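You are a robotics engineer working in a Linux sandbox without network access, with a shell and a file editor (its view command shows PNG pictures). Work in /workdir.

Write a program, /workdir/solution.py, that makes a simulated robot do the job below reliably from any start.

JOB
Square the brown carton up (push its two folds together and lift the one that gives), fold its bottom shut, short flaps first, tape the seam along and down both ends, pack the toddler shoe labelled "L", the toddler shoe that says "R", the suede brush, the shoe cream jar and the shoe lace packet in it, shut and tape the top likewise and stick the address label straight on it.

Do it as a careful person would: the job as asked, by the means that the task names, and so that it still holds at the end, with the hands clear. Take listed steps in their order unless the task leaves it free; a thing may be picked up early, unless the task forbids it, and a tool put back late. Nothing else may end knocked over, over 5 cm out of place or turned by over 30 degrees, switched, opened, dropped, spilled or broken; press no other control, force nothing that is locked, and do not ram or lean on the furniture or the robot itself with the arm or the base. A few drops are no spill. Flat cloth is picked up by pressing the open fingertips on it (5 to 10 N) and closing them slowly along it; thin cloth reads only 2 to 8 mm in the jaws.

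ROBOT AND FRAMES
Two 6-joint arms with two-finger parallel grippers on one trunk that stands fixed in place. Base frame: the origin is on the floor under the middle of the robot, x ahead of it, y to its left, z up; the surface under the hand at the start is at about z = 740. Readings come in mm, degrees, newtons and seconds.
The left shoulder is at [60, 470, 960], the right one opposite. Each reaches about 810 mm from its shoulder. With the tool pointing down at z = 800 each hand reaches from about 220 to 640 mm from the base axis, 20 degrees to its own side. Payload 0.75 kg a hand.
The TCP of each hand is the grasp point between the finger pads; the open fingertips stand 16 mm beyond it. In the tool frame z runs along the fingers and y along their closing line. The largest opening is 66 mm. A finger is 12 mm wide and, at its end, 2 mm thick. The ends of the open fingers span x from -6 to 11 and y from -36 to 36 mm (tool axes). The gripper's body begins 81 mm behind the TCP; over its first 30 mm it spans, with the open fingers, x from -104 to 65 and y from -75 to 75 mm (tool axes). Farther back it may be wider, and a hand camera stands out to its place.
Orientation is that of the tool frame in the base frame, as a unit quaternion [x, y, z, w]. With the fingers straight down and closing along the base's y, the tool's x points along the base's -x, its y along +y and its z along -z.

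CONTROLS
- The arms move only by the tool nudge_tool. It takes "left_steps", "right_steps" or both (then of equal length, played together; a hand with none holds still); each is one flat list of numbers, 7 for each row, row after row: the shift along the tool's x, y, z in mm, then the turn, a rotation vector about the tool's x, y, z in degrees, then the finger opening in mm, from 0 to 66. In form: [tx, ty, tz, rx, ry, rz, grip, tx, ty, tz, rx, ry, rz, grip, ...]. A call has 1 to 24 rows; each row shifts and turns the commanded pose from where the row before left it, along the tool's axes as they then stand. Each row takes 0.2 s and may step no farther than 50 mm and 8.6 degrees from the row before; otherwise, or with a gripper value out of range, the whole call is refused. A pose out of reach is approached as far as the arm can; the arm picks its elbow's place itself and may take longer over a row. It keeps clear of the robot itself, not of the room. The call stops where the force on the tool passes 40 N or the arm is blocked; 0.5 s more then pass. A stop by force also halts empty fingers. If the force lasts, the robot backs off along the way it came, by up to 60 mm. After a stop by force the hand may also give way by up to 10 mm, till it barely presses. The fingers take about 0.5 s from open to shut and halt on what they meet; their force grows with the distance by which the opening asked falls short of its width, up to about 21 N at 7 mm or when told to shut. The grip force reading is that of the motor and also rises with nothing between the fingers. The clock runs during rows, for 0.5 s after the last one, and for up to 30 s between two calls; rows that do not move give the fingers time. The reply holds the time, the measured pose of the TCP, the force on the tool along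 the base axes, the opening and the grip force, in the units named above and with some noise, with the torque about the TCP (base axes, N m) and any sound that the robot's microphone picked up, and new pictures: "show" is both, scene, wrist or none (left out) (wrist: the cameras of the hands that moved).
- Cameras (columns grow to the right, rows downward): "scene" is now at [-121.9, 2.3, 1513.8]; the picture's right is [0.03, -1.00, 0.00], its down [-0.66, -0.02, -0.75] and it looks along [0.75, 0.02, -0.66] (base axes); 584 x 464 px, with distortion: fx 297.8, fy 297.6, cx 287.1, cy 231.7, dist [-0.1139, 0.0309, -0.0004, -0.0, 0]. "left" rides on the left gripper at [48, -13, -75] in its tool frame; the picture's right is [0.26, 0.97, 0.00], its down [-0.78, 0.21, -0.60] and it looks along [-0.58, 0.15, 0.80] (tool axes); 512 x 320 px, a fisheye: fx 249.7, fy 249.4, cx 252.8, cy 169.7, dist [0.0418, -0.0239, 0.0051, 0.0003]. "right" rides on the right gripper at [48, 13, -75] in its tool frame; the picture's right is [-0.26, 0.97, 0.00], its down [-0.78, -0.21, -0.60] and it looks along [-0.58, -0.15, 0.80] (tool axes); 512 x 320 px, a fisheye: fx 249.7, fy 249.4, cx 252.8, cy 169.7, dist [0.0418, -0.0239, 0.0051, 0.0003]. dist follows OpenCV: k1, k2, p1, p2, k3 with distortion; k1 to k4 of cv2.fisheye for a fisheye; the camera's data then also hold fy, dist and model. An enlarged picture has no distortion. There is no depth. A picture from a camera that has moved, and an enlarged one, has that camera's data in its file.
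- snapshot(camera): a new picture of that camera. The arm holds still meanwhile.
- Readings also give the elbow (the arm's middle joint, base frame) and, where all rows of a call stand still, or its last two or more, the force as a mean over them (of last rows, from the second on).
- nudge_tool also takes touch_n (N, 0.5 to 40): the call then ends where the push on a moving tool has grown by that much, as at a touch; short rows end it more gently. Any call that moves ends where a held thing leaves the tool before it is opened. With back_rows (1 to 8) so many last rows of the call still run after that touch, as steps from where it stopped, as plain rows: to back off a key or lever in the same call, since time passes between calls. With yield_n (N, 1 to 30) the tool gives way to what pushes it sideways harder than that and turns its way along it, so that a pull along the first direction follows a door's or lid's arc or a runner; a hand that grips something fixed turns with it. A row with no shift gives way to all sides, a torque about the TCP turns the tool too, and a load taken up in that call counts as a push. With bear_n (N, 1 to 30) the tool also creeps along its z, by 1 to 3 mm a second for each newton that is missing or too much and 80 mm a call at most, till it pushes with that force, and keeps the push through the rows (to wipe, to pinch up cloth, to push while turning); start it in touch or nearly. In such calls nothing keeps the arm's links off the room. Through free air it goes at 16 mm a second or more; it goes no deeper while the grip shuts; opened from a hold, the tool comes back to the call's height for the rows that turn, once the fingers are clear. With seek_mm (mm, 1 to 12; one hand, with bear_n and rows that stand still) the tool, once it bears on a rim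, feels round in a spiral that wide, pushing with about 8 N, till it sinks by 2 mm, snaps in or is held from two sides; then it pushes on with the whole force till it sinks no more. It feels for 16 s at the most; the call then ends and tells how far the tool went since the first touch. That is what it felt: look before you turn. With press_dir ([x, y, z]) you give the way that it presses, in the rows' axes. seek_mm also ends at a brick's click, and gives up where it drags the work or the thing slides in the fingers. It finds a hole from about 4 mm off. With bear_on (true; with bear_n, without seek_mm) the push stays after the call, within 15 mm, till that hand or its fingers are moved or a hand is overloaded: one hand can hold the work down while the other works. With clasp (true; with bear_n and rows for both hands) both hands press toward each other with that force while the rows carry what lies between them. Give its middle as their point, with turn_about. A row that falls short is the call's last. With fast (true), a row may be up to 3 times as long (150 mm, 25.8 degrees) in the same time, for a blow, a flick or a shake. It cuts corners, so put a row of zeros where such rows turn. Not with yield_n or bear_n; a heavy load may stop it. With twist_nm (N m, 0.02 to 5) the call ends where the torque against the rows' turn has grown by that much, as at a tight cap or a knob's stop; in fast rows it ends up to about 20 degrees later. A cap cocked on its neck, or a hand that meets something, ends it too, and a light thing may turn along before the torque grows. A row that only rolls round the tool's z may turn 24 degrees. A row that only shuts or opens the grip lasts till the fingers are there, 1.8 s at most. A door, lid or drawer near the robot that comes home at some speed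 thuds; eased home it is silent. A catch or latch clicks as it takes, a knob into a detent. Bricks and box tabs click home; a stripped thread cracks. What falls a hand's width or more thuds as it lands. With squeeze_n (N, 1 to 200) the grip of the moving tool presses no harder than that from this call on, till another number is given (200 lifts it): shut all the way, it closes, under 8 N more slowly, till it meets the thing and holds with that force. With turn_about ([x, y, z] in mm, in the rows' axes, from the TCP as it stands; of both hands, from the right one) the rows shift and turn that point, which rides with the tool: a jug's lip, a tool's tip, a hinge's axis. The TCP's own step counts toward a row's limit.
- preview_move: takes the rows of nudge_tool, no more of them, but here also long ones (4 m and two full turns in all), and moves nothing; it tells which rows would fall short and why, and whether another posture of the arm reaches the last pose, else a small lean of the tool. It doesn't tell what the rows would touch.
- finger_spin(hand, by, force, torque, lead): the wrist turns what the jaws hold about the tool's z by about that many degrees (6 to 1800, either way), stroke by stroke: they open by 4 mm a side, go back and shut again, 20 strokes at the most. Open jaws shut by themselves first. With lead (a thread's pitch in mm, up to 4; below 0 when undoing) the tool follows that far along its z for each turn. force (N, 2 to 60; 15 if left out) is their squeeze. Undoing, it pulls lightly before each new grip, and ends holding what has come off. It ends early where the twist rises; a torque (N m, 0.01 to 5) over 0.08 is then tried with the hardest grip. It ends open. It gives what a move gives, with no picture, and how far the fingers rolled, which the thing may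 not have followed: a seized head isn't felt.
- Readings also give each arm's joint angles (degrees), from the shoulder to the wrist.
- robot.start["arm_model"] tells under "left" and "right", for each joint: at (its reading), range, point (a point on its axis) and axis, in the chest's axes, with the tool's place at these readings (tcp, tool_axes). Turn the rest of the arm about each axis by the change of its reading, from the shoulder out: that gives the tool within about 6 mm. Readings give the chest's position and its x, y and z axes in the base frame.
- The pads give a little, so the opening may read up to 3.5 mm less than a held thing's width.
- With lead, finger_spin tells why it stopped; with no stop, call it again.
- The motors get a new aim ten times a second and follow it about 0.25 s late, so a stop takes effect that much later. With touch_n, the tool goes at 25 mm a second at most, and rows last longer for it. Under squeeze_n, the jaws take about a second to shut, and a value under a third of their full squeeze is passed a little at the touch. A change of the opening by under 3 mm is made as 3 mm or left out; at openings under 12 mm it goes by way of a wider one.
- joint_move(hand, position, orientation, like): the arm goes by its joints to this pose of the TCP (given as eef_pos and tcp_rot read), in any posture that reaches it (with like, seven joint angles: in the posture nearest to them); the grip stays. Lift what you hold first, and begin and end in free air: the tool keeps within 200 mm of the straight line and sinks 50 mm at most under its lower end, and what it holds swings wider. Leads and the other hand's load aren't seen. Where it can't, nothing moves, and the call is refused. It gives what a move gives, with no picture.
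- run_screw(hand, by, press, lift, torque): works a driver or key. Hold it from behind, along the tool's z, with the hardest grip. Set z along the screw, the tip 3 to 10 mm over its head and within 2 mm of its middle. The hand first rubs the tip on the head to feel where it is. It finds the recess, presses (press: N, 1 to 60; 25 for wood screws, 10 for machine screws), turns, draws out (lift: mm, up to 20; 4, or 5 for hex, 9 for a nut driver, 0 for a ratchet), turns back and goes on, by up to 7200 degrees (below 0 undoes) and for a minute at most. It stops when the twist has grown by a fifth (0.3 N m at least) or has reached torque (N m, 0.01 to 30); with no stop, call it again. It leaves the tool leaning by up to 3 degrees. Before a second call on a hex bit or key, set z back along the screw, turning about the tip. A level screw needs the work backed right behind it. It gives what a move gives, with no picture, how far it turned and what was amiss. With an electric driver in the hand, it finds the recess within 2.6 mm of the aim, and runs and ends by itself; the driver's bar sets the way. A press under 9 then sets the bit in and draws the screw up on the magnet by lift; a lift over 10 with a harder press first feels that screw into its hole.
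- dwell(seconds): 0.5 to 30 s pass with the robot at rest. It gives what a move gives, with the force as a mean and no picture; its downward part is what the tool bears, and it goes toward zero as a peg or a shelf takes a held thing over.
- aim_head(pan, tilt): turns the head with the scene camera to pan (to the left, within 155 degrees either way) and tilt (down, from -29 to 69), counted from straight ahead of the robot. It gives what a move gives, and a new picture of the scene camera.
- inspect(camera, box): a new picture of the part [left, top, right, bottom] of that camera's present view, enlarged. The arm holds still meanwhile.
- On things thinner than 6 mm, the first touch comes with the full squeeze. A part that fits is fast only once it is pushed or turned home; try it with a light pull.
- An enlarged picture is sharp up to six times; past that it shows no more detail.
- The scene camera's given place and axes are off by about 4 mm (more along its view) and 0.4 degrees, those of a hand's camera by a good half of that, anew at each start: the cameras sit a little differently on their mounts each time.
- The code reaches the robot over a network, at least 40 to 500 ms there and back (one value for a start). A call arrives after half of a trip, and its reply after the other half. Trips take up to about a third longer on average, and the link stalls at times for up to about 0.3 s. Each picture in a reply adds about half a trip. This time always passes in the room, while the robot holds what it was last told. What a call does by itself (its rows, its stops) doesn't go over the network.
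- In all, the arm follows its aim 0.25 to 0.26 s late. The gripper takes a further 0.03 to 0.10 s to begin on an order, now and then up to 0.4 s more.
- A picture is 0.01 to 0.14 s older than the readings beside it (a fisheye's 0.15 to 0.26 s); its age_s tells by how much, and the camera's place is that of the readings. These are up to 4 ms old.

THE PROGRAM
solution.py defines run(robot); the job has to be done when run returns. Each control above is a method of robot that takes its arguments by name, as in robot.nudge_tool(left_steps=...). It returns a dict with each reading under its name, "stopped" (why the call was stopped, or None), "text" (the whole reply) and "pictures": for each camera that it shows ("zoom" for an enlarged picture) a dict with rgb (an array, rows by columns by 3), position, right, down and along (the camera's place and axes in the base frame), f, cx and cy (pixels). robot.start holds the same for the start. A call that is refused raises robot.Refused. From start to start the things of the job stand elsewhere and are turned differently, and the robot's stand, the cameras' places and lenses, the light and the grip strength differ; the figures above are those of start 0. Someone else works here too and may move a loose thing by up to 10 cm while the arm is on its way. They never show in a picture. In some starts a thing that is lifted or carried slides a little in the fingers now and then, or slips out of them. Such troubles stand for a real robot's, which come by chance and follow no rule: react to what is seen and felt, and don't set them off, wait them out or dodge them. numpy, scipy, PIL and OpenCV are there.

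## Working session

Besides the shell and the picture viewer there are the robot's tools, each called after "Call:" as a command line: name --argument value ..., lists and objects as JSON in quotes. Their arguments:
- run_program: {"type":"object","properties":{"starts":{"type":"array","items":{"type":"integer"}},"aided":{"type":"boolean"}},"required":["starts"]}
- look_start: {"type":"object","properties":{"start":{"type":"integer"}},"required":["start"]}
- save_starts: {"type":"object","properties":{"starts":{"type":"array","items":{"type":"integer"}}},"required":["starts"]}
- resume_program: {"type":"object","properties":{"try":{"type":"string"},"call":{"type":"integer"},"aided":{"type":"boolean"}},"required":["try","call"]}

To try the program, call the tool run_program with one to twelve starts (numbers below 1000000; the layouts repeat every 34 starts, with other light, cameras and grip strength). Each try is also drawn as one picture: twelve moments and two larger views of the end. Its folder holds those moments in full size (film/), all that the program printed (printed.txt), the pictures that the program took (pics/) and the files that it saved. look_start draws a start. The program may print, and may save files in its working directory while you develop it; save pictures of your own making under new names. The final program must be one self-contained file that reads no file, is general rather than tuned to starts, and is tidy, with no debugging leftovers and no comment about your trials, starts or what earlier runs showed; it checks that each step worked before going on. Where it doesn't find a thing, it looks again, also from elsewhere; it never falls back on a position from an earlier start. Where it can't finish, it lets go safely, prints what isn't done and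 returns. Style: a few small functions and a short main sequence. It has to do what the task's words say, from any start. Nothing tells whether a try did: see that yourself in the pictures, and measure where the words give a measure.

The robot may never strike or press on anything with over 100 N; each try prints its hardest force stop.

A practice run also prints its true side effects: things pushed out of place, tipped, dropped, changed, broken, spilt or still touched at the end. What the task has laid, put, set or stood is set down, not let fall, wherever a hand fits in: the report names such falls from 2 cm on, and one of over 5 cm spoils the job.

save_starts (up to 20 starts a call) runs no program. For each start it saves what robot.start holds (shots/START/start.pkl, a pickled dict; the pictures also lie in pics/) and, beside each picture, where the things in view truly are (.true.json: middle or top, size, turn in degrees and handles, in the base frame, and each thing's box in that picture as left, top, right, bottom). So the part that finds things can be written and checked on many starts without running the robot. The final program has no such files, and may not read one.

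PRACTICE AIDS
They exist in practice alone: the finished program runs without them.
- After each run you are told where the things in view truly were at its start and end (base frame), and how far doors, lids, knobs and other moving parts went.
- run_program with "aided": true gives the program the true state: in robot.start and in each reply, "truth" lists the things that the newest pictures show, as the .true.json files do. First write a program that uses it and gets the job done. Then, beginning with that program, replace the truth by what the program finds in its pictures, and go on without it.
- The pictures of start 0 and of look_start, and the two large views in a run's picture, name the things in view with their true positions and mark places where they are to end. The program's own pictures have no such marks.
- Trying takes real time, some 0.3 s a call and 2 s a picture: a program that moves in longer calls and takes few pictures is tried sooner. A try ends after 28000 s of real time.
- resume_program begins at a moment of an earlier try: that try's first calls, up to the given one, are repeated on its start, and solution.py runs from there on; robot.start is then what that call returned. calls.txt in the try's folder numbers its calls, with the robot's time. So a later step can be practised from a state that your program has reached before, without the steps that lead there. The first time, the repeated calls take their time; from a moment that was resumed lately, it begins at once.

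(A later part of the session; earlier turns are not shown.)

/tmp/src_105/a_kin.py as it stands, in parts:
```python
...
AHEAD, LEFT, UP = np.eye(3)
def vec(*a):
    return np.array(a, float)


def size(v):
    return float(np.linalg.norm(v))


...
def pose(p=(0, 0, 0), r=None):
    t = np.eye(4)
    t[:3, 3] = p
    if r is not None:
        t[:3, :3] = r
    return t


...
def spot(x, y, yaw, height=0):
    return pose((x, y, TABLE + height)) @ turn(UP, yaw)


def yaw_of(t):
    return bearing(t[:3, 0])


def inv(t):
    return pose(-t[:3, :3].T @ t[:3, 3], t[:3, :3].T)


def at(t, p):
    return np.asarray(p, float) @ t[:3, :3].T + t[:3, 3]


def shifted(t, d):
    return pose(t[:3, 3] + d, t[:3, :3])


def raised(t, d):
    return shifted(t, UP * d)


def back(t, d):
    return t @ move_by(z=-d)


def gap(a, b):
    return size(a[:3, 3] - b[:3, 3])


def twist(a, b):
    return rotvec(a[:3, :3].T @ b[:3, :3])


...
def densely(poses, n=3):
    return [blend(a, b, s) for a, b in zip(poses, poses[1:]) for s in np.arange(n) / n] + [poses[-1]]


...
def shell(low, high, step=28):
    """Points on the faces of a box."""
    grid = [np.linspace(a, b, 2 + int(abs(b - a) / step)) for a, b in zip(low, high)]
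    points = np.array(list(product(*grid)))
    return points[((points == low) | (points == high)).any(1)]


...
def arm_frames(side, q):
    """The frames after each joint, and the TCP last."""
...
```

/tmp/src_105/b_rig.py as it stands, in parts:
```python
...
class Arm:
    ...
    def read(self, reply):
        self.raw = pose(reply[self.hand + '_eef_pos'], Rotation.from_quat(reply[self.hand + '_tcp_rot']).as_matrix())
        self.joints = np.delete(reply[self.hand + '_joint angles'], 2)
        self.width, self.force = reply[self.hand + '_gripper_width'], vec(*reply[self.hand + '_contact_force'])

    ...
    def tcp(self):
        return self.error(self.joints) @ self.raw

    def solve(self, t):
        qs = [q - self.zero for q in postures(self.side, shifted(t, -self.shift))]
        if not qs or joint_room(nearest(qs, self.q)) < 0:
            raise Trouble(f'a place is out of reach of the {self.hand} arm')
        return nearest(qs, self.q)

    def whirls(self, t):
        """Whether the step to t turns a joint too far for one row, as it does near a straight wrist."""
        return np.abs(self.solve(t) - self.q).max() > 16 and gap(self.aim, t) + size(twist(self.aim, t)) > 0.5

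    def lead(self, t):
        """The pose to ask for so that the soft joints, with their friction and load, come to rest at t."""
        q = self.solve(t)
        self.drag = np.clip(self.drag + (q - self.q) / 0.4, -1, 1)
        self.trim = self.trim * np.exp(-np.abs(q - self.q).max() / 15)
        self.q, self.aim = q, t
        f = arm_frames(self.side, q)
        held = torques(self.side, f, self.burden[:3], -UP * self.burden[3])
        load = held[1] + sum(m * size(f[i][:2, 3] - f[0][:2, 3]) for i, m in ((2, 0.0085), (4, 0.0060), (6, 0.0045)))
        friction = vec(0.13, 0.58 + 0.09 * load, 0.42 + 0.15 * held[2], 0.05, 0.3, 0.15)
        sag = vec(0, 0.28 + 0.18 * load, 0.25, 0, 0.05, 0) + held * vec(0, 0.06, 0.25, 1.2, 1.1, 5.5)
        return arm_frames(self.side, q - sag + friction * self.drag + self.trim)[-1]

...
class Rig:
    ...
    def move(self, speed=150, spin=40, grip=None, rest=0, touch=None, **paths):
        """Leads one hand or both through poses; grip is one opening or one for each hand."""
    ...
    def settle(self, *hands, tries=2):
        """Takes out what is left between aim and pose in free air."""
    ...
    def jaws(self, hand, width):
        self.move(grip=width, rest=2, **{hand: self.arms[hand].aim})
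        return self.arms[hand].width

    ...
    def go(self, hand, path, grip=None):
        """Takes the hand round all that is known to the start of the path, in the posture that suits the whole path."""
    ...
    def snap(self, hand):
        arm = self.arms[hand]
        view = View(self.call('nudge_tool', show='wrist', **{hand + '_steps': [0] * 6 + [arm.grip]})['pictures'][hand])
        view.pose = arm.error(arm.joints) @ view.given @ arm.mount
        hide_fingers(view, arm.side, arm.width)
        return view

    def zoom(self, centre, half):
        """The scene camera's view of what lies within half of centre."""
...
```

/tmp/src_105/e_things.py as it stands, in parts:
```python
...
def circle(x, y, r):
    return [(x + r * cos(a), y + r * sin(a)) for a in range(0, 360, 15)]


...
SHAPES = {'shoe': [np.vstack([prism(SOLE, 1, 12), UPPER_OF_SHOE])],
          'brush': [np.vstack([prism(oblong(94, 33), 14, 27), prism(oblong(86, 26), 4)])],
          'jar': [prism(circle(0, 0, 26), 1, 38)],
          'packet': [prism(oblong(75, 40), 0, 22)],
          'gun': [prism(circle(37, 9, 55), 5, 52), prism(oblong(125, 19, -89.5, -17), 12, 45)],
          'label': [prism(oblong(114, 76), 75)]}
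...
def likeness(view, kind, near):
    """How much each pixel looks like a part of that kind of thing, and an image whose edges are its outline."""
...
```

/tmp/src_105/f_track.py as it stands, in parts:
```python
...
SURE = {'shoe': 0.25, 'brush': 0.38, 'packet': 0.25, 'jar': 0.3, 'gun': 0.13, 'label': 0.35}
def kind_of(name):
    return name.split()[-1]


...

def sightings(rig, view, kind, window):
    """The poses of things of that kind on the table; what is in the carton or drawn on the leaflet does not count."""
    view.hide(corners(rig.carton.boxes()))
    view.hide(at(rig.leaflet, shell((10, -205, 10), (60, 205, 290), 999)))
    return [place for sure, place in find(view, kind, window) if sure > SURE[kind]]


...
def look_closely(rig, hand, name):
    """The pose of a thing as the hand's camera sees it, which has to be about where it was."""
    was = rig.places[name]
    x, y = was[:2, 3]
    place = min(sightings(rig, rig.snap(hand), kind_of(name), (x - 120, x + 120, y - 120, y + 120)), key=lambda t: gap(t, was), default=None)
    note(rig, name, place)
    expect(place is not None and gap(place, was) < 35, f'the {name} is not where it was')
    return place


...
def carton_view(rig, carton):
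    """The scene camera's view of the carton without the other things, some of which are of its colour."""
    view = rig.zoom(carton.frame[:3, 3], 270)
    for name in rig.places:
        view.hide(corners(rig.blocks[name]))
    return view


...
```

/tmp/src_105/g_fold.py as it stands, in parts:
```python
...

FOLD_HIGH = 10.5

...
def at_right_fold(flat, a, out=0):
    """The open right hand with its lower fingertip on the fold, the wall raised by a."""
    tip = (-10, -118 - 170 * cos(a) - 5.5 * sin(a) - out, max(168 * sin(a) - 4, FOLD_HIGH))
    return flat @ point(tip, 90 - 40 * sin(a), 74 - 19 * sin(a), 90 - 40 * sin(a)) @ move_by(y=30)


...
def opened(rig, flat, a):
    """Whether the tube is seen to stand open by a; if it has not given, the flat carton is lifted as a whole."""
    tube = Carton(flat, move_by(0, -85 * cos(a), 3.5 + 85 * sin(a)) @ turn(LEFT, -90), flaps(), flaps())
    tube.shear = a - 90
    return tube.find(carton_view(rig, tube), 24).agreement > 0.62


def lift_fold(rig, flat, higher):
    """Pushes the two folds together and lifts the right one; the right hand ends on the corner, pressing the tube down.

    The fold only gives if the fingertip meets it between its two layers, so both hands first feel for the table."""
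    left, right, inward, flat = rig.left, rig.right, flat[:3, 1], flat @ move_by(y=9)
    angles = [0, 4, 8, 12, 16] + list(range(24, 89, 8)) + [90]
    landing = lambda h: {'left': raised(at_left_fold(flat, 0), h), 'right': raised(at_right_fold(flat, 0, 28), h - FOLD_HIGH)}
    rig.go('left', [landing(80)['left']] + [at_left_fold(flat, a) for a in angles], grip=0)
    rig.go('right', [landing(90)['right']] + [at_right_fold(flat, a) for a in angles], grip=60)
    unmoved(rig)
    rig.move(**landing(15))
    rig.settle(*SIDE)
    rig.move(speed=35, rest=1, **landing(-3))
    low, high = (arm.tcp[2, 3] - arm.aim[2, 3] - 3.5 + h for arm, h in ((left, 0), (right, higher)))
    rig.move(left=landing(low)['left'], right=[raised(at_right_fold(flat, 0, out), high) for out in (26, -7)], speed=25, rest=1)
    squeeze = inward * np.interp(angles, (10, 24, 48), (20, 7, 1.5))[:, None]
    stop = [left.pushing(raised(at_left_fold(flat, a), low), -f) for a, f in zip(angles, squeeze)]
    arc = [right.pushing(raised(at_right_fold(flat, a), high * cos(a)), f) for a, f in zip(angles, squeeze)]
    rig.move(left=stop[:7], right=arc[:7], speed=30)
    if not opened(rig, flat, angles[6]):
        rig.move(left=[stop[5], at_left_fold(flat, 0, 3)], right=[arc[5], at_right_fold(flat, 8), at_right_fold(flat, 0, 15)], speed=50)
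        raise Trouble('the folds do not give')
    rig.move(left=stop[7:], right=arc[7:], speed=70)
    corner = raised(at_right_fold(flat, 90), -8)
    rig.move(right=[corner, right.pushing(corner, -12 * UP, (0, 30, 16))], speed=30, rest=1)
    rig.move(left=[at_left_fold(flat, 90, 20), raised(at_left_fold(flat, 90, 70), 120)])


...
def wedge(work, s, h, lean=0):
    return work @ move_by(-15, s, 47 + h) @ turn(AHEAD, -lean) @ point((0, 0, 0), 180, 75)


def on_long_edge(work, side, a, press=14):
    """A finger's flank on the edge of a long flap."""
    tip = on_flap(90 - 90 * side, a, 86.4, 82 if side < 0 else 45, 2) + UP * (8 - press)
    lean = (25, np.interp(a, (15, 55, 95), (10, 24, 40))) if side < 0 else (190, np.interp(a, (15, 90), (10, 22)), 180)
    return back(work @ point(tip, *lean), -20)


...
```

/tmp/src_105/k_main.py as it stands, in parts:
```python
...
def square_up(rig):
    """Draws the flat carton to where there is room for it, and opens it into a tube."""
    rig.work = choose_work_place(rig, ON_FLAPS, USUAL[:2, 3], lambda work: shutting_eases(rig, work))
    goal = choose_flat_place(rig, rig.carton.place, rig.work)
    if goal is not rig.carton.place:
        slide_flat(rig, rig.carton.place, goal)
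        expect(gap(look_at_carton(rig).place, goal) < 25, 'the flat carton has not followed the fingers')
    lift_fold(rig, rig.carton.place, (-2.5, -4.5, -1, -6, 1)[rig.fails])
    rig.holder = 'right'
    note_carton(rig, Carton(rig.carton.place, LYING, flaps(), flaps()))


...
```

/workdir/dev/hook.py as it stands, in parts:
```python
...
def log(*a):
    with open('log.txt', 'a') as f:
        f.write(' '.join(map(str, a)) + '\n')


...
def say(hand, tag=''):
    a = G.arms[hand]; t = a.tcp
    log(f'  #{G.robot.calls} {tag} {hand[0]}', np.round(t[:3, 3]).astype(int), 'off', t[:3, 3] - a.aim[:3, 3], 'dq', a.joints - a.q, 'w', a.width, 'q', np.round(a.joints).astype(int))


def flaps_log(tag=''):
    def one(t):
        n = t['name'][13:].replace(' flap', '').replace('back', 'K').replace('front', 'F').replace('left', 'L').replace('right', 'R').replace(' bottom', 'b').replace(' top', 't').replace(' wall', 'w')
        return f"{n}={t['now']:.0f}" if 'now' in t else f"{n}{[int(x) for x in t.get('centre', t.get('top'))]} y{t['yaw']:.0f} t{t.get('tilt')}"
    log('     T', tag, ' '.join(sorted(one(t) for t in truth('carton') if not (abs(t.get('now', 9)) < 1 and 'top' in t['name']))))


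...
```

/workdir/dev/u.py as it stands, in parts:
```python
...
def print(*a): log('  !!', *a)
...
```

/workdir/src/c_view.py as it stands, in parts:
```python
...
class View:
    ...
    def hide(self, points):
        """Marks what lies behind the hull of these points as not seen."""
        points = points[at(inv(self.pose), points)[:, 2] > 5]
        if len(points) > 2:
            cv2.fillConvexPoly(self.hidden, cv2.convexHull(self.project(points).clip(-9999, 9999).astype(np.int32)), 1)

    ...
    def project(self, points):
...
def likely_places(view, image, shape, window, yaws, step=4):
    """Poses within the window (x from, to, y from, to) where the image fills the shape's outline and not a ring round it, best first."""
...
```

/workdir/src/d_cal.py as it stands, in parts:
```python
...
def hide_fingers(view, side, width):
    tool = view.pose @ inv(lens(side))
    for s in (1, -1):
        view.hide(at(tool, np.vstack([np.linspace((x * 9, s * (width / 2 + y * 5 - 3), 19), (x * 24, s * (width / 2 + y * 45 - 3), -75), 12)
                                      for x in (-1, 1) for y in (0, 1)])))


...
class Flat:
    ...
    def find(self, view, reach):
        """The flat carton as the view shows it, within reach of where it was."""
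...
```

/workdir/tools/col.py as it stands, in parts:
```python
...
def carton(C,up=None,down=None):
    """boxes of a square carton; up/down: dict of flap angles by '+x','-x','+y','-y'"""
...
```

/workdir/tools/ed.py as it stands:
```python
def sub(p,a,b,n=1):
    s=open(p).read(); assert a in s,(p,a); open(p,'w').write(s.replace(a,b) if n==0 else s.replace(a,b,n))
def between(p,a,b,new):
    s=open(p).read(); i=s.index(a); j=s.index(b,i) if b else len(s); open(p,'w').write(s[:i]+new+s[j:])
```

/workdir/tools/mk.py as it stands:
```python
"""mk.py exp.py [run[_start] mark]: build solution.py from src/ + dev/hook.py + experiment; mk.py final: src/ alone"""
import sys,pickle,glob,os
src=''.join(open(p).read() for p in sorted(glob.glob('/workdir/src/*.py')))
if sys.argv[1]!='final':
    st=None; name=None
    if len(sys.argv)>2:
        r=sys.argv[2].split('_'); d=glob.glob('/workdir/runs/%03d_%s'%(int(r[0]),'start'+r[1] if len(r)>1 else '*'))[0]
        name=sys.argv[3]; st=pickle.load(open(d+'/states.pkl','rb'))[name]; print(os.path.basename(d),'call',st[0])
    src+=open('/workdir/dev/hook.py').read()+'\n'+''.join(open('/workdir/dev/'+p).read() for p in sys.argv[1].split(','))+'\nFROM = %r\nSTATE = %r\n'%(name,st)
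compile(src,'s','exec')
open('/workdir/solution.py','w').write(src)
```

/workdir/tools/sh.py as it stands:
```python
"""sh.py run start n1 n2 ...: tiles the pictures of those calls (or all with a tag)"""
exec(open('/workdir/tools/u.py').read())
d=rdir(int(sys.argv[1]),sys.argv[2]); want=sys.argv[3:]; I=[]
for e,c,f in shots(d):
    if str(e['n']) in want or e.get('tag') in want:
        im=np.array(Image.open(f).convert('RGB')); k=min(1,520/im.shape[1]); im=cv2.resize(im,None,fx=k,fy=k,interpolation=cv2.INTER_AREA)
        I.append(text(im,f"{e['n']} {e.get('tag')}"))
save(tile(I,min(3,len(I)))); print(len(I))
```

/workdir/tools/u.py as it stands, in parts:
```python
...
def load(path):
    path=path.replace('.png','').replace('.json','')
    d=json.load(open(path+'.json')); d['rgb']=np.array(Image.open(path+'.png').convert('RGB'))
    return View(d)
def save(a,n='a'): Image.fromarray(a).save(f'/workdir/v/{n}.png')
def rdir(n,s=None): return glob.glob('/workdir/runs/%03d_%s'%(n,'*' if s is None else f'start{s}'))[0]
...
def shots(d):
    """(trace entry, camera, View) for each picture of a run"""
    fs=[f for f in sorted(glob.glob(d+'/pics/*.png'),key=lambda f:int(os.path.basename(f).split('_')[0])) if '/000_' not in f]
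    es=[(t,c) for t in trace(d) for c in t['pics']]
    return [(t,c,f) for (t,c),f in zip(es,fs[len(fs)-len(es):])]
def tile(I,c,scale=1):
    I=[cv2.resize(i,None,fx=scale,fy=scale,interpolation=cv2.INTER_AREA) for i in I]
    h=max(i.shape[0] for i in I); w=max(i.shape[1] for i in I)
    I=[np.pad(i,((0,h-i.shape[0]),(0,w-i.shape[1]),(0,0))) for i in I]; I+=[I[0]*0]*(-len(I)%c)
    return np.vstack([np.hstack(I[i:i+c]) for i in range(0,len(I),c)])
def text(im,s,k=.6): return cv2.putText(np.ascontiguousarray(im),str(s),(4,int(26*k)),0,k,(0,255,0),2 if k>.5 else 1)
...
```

View /workdir/v/b.png

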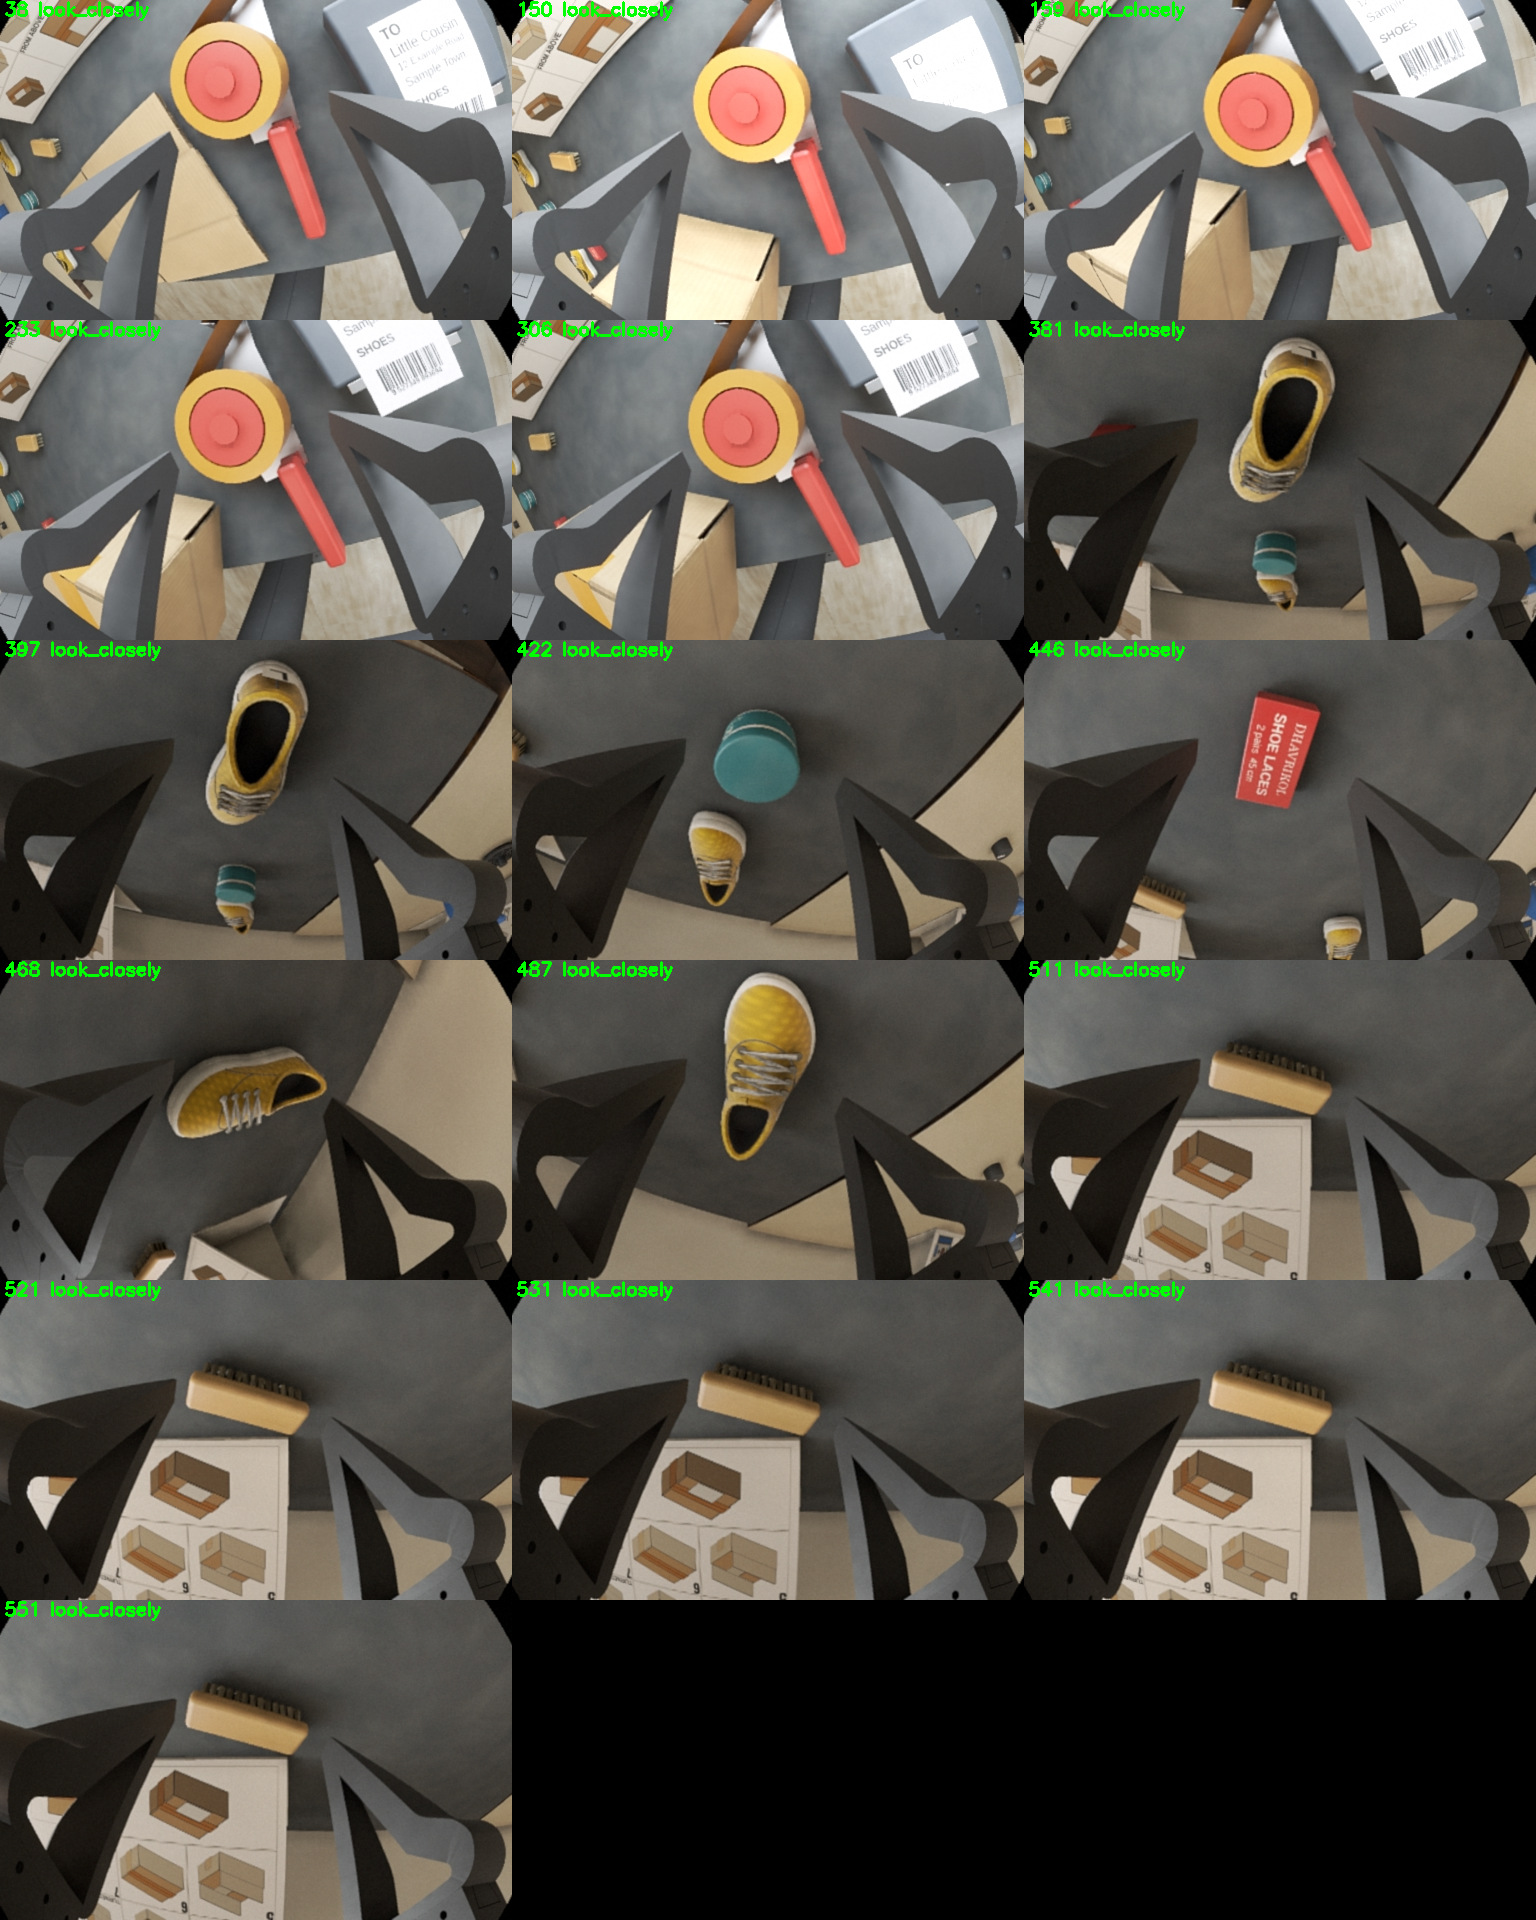

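```bash
cd /workdir && cat > /tmp/br.py <<'E'
exec(open('/workdir/tools/u.py').read())
d=rdir(109,1003); st=pickle.load(open(d+'/states.pkl','rb')); G=pickle.loads(st['pack4'][1]); leaf=G['leaflet']; print(leaf[:3,3],yaw_of(leaf)); I=[]
for e,c,f in shots(d):
    if e['n']==511:
        v=load(f); z,s,m,j,w=e['rig'][1]['left']
        v.pose=shifted(arm_frames(1,j+z)[-1],s)@inv(arm_frames(1,j)[-1])@v.given@m; hide_fingers(v,1,w)
        print(v.pose[:3,3]); v.hide(at(leaf, shell((10, -205, 10), (60, 205, 290), 999)))
        W=(592,832,104,344); like,edges=likeness(v,'brush',vec(712,224,740))
        print([(round(a,2),p[:2,3]) for a,p in likely_places(v,like,SHAPES['brush'],W,range(0,180,12))[:3]])
        print([(round(a,2),p[:2,3],yaw_of(p)) for a,p in find(v,'brush',W)])
        im=v.rgb.copy(); im[v.hidden>0]//=2
        for p in v.project(at(spot(712,224,66),SHAPES['brush'][0])).astype(int): cv2.circle(im,tuple(p.tolist()),1,(0,255,0),-1)
        save(tile([im,np.dstack([(like*255).astype(np.uint8)]*3)],2))
E
python3 /tmp/br.py
cat > dev/n5.py <<'E'
def dev_main(g):
    work = g.carton.frame; rig = g
    edge = lambda a, press=14: on_long_edge(work, -1, a, press)
    way = [wedge(work, 90, 150, 30), wedge(work, 10, 60, 14), wedge(work, 0, 15)]
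    rig.go('right', [raised(back(edge(0), 90), 50), edge(0, -15)] + [edge(a) for a in range(0, 96, 10)], grip=0)
    rig.go('left', way + [wedge(work, 0, -35)], grip=66)
    rig.move(left=way); rig.settle('left'); rig.move(left=wedge(work, 0, -34), speed=35); rig.move(right=edge(0, -15)); rig.settle('right')
    rig.move(right=[edge(a) for a in (0, 5, 10, 15, 22, 30, 38, 45)], speed=35); rig.jaws('left', 20)
    for t in densely([wedge(work, 0, -34)] + way[::-1], 3)[:8]:
        rig.move(left=t, rest=1); say('left'); log('   F', rig.left.force, rig.right.force); rig.zoom(work[:3, 3] + 90 * UP, 170); flaps_log()
E
python3 tools/mk.py u.py,n5.py 109_1021 shorts2
```

```text
[785.  60. 740.] 0.0
[571.3 255.5 899.5]
[(0.6, array([712., 220.])), (0.24, array([684., 188.])), (0.23, array([732., 264.]))]
[(np.float64(0.36), array([711.8, 221.4]), np.float64(64.06992525511879)), (np.float64(0.06), array([731.5, 264.1]), np.float64(65.12394459595171)), (np.float64(0.05), array([733.3, 179.9]), np.float64(157.85513846512546))]
109_start1021 call 551
```

Call:
resume_program --try "109_start1021" --call 551 --aided true

```text
start 1021: the program ran to its end; ended at 1132 s after 28 calls; force stops 0; side effects: pc carton front top is still touched; picture: runs/110_start1021/film.png
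truly, at the start (base frame, mm): brown carton middle [491.0, 50.0, 742.0], turned -90.0 degrees; toddler shoe middle [421.0, 335.0, 762.0], turned 0.0 degrees; brown carton inside top [446.0, 50.0, 828.0], turned -90.0 degrees; toddler shoe middle [442.0, 242.0, 762.0], turned -177.0 degrees; suede brush middle [556.0, 344.0, 754.0], turned 0.0 degrees; shoe cream jar middle [688.0, 317.0, 759.0], turned -165.0 degrees; shoe lace packet middle [557.0, 415.0, 751.0], turned 34.0 degrees; brown carton back bottom flap middle [397.0, -120.0, 752.0], turned to 0.0 degrees (shut 90.0, open 0.0); brown carton front bottom flap middle [397.0, 50.0, 742.0], turned to 0.0 degrees (shut 90.0, open 0.0); brown carton left bottom flap middle [401.0, 85.0, 749.0], turned to 0.0 degrees (shut 90.0, open 0.0); brown carton back wall middle [491.0, -120.0, 752.0], turned to 178.0 degrees (shut 90.0, open 0.0); brown carton left wall middle [491.0, 85.0, 749.0], turned to 2.0 degrees (shut 90.0, open 0.0); brown carton back top flap middle [585.0, -120.0, 752.0], turned to 0.0 degrees (shut 90.0, open 0.0); brown carton front top flap middle [585.0, 50.0, 742.0], turned to 0.0 degrees (shut 90.0, open 0.0); brown carton left top flap middle [581.0, 85.0, 749.0], turned to 0.0 degrees (shut 90.0, open 0.0); red tape gun middle [505.0, -348.0, 769.0], turned 5.0 degrees
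truly, at the end (base frame, mm): brown carton middle [361.0, -95.0, 792.0], turned 152.0 degrees; toddler shoe middle [459.0, -11.0, 769.0], turned -24.0 degrees; brown carton inside top [403.0, -19.0, 748.0], turned 152.0 degrees; toddler shoe middle [426.0, -68.0, 769.0], turned -31.0 degrees; suede brush middle [314.0, -37.0, 761.0], turned -27.0 degrees; shoe cream jar middle [352.0, 6.0, 766.0], turned 160.0 degrees; shoe lace packet middle [364.0, 66.0, 758.0], turned -30.0 degrees; address label middle [561.0, -500.0, 815.0], turned -90.0 degrees; brown carton left top flap middle [468.0, -56.0, 840.0], turned to 88.8 degrees (shut 90.0, open 0.0); brown carton front top flap middle [376.0, -67.0, 872.0], turned to 47.3 degrees (shut 90.0, open 0.0); brown carton right top flap middle [331.0, 21.0, 843.0], turned to 85.1 degrees (shut 90.0, open 0.0); brown carton back top flap middle [438.0, 60.0, 886.0], turned to 0.2 degrees (shut 90.0, open 0.0); brown carton left wall middle [507.0, -75.0, 792.0], turned to 87.7 degrees (shut 90.0, open 0.0); brown carton right wall middle [293.0, 41.0, 792.0], turned to 87.7 degrees (shut 90.0, open 0.0); brown carton left bottom flap middle [468.0, -56.0, 745.0], turned to 89.7 degrees (shut 90.0, open 0.0); brown carton back wall middle [438.0, 60.0, 793.0], turned to 92.3 degrees (shut 90.0, open 0.0)
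truly, parts that move: brown carton back bottom flap turns from 90 (shut) to 0 (open) degrees: 0 at the start, -2.5 to 90.2 on the way, 90 at the end; brown carton front bottom flap turns from 90 (shut) to 0 (open) degrees: 0 at the start, -1.9 to 90.3 on the way, 90 at the end; brown carton left bottom flap turns from 90 (shut) to 0 (open) degrees: 0 at the start, 0 to 119.7 on the way, 89.7 at the end; brown carton back wall turns from 90 (shut) to 0 (open) degrees: 178 at the start, 87.9 to 178 on the way, 92.3 at the end; brown carton left wall turns from 90 (shut) to 0 (open) degrees: 2 at the start, 2 to 92.2 on the way, 87.7 at the end; brown carton back top flap turns from 90 (shut) to 0 (open) degrees: 0 at the start, -1.6 to 5.1 on the way, 0.2 at the end; brown carton front top flap turns from 90 (shut) to 0 (open) degrees: 0 at the start, -2.3 to 47.3 on the way, 47.3 at the end; brown carton left top flap turns from 90 (shut) to 0 (open) degrees: 0 at the start, 0 to 119.6 on the way, 88.8 at the end
```

```bash
cd /workdir && grep -v "T " runs/110_start1021/log.txt | cut -c1-170; python3 tools/sh.py 110 1021 dev_main '<module>' run _run_code ''  2>&1 | tail -1; python3 - <<'E'
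exec(open('/workdir/tools/u.py').read())
L=shots(rdir(110,1021)); print([(e['n'],e.get('tag')) for e,c,f in L])
save(tile([text(np.array(Image.open(f).convert('RGB')),e['n']) for e,c,f in L[1::2]],2,.9))
E
```

```text
  #563  l [390 -17 819] off [ 3.7  1.6 -1.6] dq [-0.3  0.7 -0.9 -0.1  0.4  0.9] w 19.4 q [ 52  54  50  13  71 -68]
   F [1.4 0.3 5.3] [-3.5 -1.9 10.5]
  #565  l [386 -17 837] off [-0.   1.2 -0.3] dq [-0.   0.1 -0.  -0.1  0.1  0.4] w 19.7 q [ 52  53  50  13  73 -68]
   F [-0.1  0.3 -6.1] [-2.8 -0.2  9.3]
  #567  l [387 -18 853] off [ 0.6  0.3 -0.1] dq [-0.   0.3 -0.4 -0.   0.2 -0.1] w 19.7 q [ 52  52  48  13  75 -68]
   F [ 4.  -4.8 -3.1] [-1.6 -1.3  9.2]
  #569  l [386 -18 869] off [-0.1  0.3 -0.5] dq [-0.   0.1 -0.1  0.   0.1 -0.1] w 19.7 q [ 52  51  47  12  77 -67]
   F [ 1.  -1.4 -5.7] [-1.6 -0.2  8.7]
  #571  l [381 -17 884] off [-0.5 -0.5 -0. ] dq [ 0.1  0.5 -0.7  0.1  0.6  0.2] w 19.7 q [ 53  45  55  11  71 -67]
   F [ 11.8 -13.6  -0.7] [-1.  -0.4  9.8]
  #573  l [378 -15 899] off [ 0.4 -0.4 -0.2] dq [-0.1  0.4 -0.6  0.1  0.5 -0. ] w 19.7 q [ 54  40  62   9  64 -67]
   F [ 10.1 -13.    0.4] [-2.   0.9  9. ]
  #575  l [374 -13 914] off [-0.  -1.1 -0.2] dq [ 0.   0.3 -0.5  0.1  0.1  0.1] w 19.7 q [ 55  35  68   7  58 -67]
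   F [  9.1 -11.5   0.1] [-0.2  0.  10. ]
  #577  l [349   0 943] off [ 0.3 -0.4 -0.2] dq [ 0.   0.3 -0.3 -0.1  0.2 -0.2] w 19.7 q [ 57  26  80   3  52 -64]
   F [  8.  -10.4  -0.1] [0.6 0.6 9.1]
== end call 579 t 1131.8 real 1053 cpu 1
8
[(564, '_run_code'), (566, '_run_code'), (568, '_run_code'), (570, '_run_code'), (572, '_run_code'), (574, '_run_code'), (576, '_run_code'), (578, '_run_code')]
```

```bash
cd /workdir && python3 - <<'E'
exec(open('tools/ed.py').read())
between('src/b_rig.py','    def whirls','    def lead','''    def whirls(self, t):
        """Whether the step to t turns a joint too far for one row; with a straight elbow, its friction would read as a blow."""
        most = np.interp(self.q[2], (48, 80), (4, 16))
        return np.abs(self.solve(t) - self.q).max() > most and gap(self.aim, t) + size(twist(self.aim, t)) > 0.5

''')
sub('src/f_track.py','def sightings(rig, view, kind, window):','def sightings(rig, view, kind, window, strictness=1):')
sub('src/f_track.py','if sure > SURE[kind]]','if sure > SURE[kind] * strictness]')
sub('src/f_track.py','''    place = min(sightings(rig, rig.snap(hand), kind_of(name), (x - 120, x + 120, y - 120, y + 120)), key=lambda t: gap(t, was), default=None)
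''','''    seen = sightings(rig, rig.snap(hand), kind_of(name), (x - 120, x + 120, y - 120, y + 120), 0.65)
    place = min(seen, key=lambda t: gap(t, was), default=None)
''')
sub('src/g_fold.py','FOLD_HIGH = 10.5','FOLD_HIGH = 8.5')
sub('src/g_fold.py','''    return tube.find(carton_view(rig, tube), 24).agreement > 0.62

''','''    seen = tube.find(carton_view(rig, tube), 24)
    return seen.agreement > 0.62 and seen.shear > tube.shear - 10


def meet_fold(rig, flat, high):
    """Pushes the right fingertip against the fold, anew with a better aim till it is that much higher than usual; gives the aim."""
    aim = high
    for _ in range(4):
        rig.move(right=[raised(at_right_fold(flat, 0, out), aim) for out in (24, 18, -7)], speed=25, rest=1)
        miss = (rig.right.tcp - at_right_fold(flat, 0))[2, 3] - high
        if abs(miss) < 0.8:
            break
        aim -= np.clip(0.8 * miss, -1.5, 1.5)
    return aim

''')
sub('src/g_fold.py','''    low, high = (arm.tcp[2, 3] - arm.aim[2, 3] - 3.5 + h for arm, h in ((left, 0), (right, higher)))
    rig.move(left=landing(low)['left'], right=[raised(at_right_fold(flat, 0, out), high) for out in (26, -7)], speed=25, rest=1)
''','''    low, high = (np.clip((arm.tcp - arm.aim)[2, 3] - 3.2, -2.5, 2.5) for arm in (left, right))
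    rig.move(speed=25, left=landing(low)['left'])
    high = meet_fold(rig, flat, high + higher)
''')
sub('src/k_main.py','(-2.5, -4.5, -1, -6, 1)','(0, 1, -1, 2, -2)')
E
cat tools/dry4.py
```

```text
"""dry4.py starts: kinematic dry run of src/ with ideal perception; reports reach, clearance and time"""
exec(open('/workdir/tools/dry2.py').read().split("if __name__")[0])
exec(open('/workdir/tools/w.py').read().split("def fake_rig")[0].split('\n',1)[1])
import traceback; LEAF=pickle.load(open("/workdir/v/leaflets.pkl","rb"))
SRC=''.join(open(p).read() for p in sorted(glob.glob('/workdir/src/*.py'))).replace('if apart() > flat_span','if 0 and flat_span')
for st in map(int,sys.argv[1:] or range(34)):
    ns={}; exec(compile(SRC,'sol','exec'),ns); t0=time.time()
    F,Gn,A,I=layout(st); fake=Fake(pickle.load(open(f'/workdir/shots/{st}/start.pkl','rb')),[])
    true={{'shoe2':'other shoe'}.get(k,k):p for k,p in I.items()}; true.update(gun=Gn,label=A); worst={}; rng=np.random.default_rng(int(os.environ.get('J',0))*100+st)
    for k in list(true)[:5]*('J' in os.environ):
        for _ in range(30):
            p=shifted(true[k],np.r_[rng.uniform(-70,70,2),0])@turn(UP,rng.uniform(-20,20))
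            if distance(corners([thing_box(k.split()[-1],p)],15),[thing_box(j.split()[-1],true[j]) for j in list(true)[:-2] if j!=k]+[box(F,(-150,-300,0),(150,130,50)),box(pose(),(0,-900,0),(250,900,900)),box(LEAF[st],(-10,-230,0),(140,230,300))])>10 and k in NAMES or k=='other shoe' and 0: true[k]=p; break
    L=[]; R=[]
    ns['WANTED']={h:[n for n in v if n in true] for h,v in ns['WANTED'].items()}
    ns['JOB']=[j for j in ns['JOB'] if 'fifth' not in j[0] or len(true)==7]
    def look_round(g,hand):
        R[:]=[g]
        for n in ns['WANTED'][hand]:
            if n not in g.packed: ns['note'](g,n,true[n])
    def look_closely(g,hand,n): ns['note'](g,n,true[n]); return true[n]
    def found(self,v,reach):
        self.agreement,self.shear=1,0
        if type(self).__name__=='Flat': self.place=true.get('flat',F)
        return self
    def rake(g,n,r=ns['draw_in']):
        m,o,h,e=ns['plan_drawing'](g,n); L.append('%s(%d %d) %s:%d'%(n,*true[n][:2,3],'pinch' if o>60 else 'rake',m))
        r(g,n)
        true[n]=shifted(true[n],(e-h)[:3,3]*(1,1,0)*(1 if o>60 else .8))
    def shift_gun(g,a,b,r=ns['shift_gun']): true['gun']=raised(b,-29); L.append('shift'); return r(g,a,b)
    def slide_flat(g,a,b,r=ns['slide_flat']): r(g,a,b); true['flat']=b; L.append('slide')
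    def plan_label(g,l,w,r=ns['plan_label'],bp=ns['best_place']):
        def spy(ps,es): b=bp(ps,es); L.append('label %s az%d %s'%(at(inv(w),b[0][:3,3])[:2],b[1],[int(e) for e in es(b)])); return b
        ns['best_place']=spy
        try: return r(g,l,w)
        finally: ns['best_place']=bp
    ns['plan_label']=plan_label
    def expect(h,o):
        if 'fingers' not in o and 'label' not in o and not h: raise ns['Trouble'](o)
    ns['Carton'].find=ns['Flat'].find=found
    ns.update(shift_gun=shift_gun,slide_flat=slide_flat,look_round=look_round,look_closely=look_closely,survey_flat=lambda g,f:F,find_placard=lambda v:LEAF[st],peek=lambda *a:0,
              expect=expect,draw_in=rake,print=lambda *a:'All' in a[0] or L.append('\n   '+' '.join(a)[-50:]+str([(f.name,f.lineno) for f in traceback.extract_tb(sys.exc_info()[2])][1:4])),find=lambda *a:[(1,pose())],tape_on=lambda g:1,check_hold=lambda g:0,label_over=lambda *a:1,label_straight=lambda *a:1,holds=lambda *a:1)
    def each():
        fr=[f.name for f in traceback.extract_stack() if f.filename=='sol']; where=[n for n in fr if n not in ('run','attempt','move','call','f','settle','jaws','roll','snap')][-1:]
        for h,side in SIDE.items():
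            q=np.delete(fake.r[h+'_joint angles'],2); w=fake.r[h+'_gripper_width']; P=at(fake.T[h],hand_points(float(round(w)))); o='left' if side<0 else 'right'
            m={'q3':q[2]-37,'lim':joint_room(q)-3,'stand':distance(P,[STAND])-3,'arm':distance(P,arm_boxes(-side,np.delete(fake.r[o+'_joint angles'],2),fake.r[o+'_gripper_width'])[2:])+(10 if 'fold_right_long' in where else -3)}
            if h=='left' and where[0] in('draw_in','pick'): m['carton']=distance(P,R[0].blocks['carton'])
            for k,v in m.items():
                key=(*where,h[0],k)
                if v<worst.get(key,0): worst[key]=v
    fake.each=each
    ns['run'](fake)
    print(st,*['%s:%d'%('/'.join(k),v) for k,v in worst.items()],'t%d cpu%d'%(fake.r['time_s'],time.time()-t0),*[l[:190] for l in dict.fromkeys(L)],flush=True)
```

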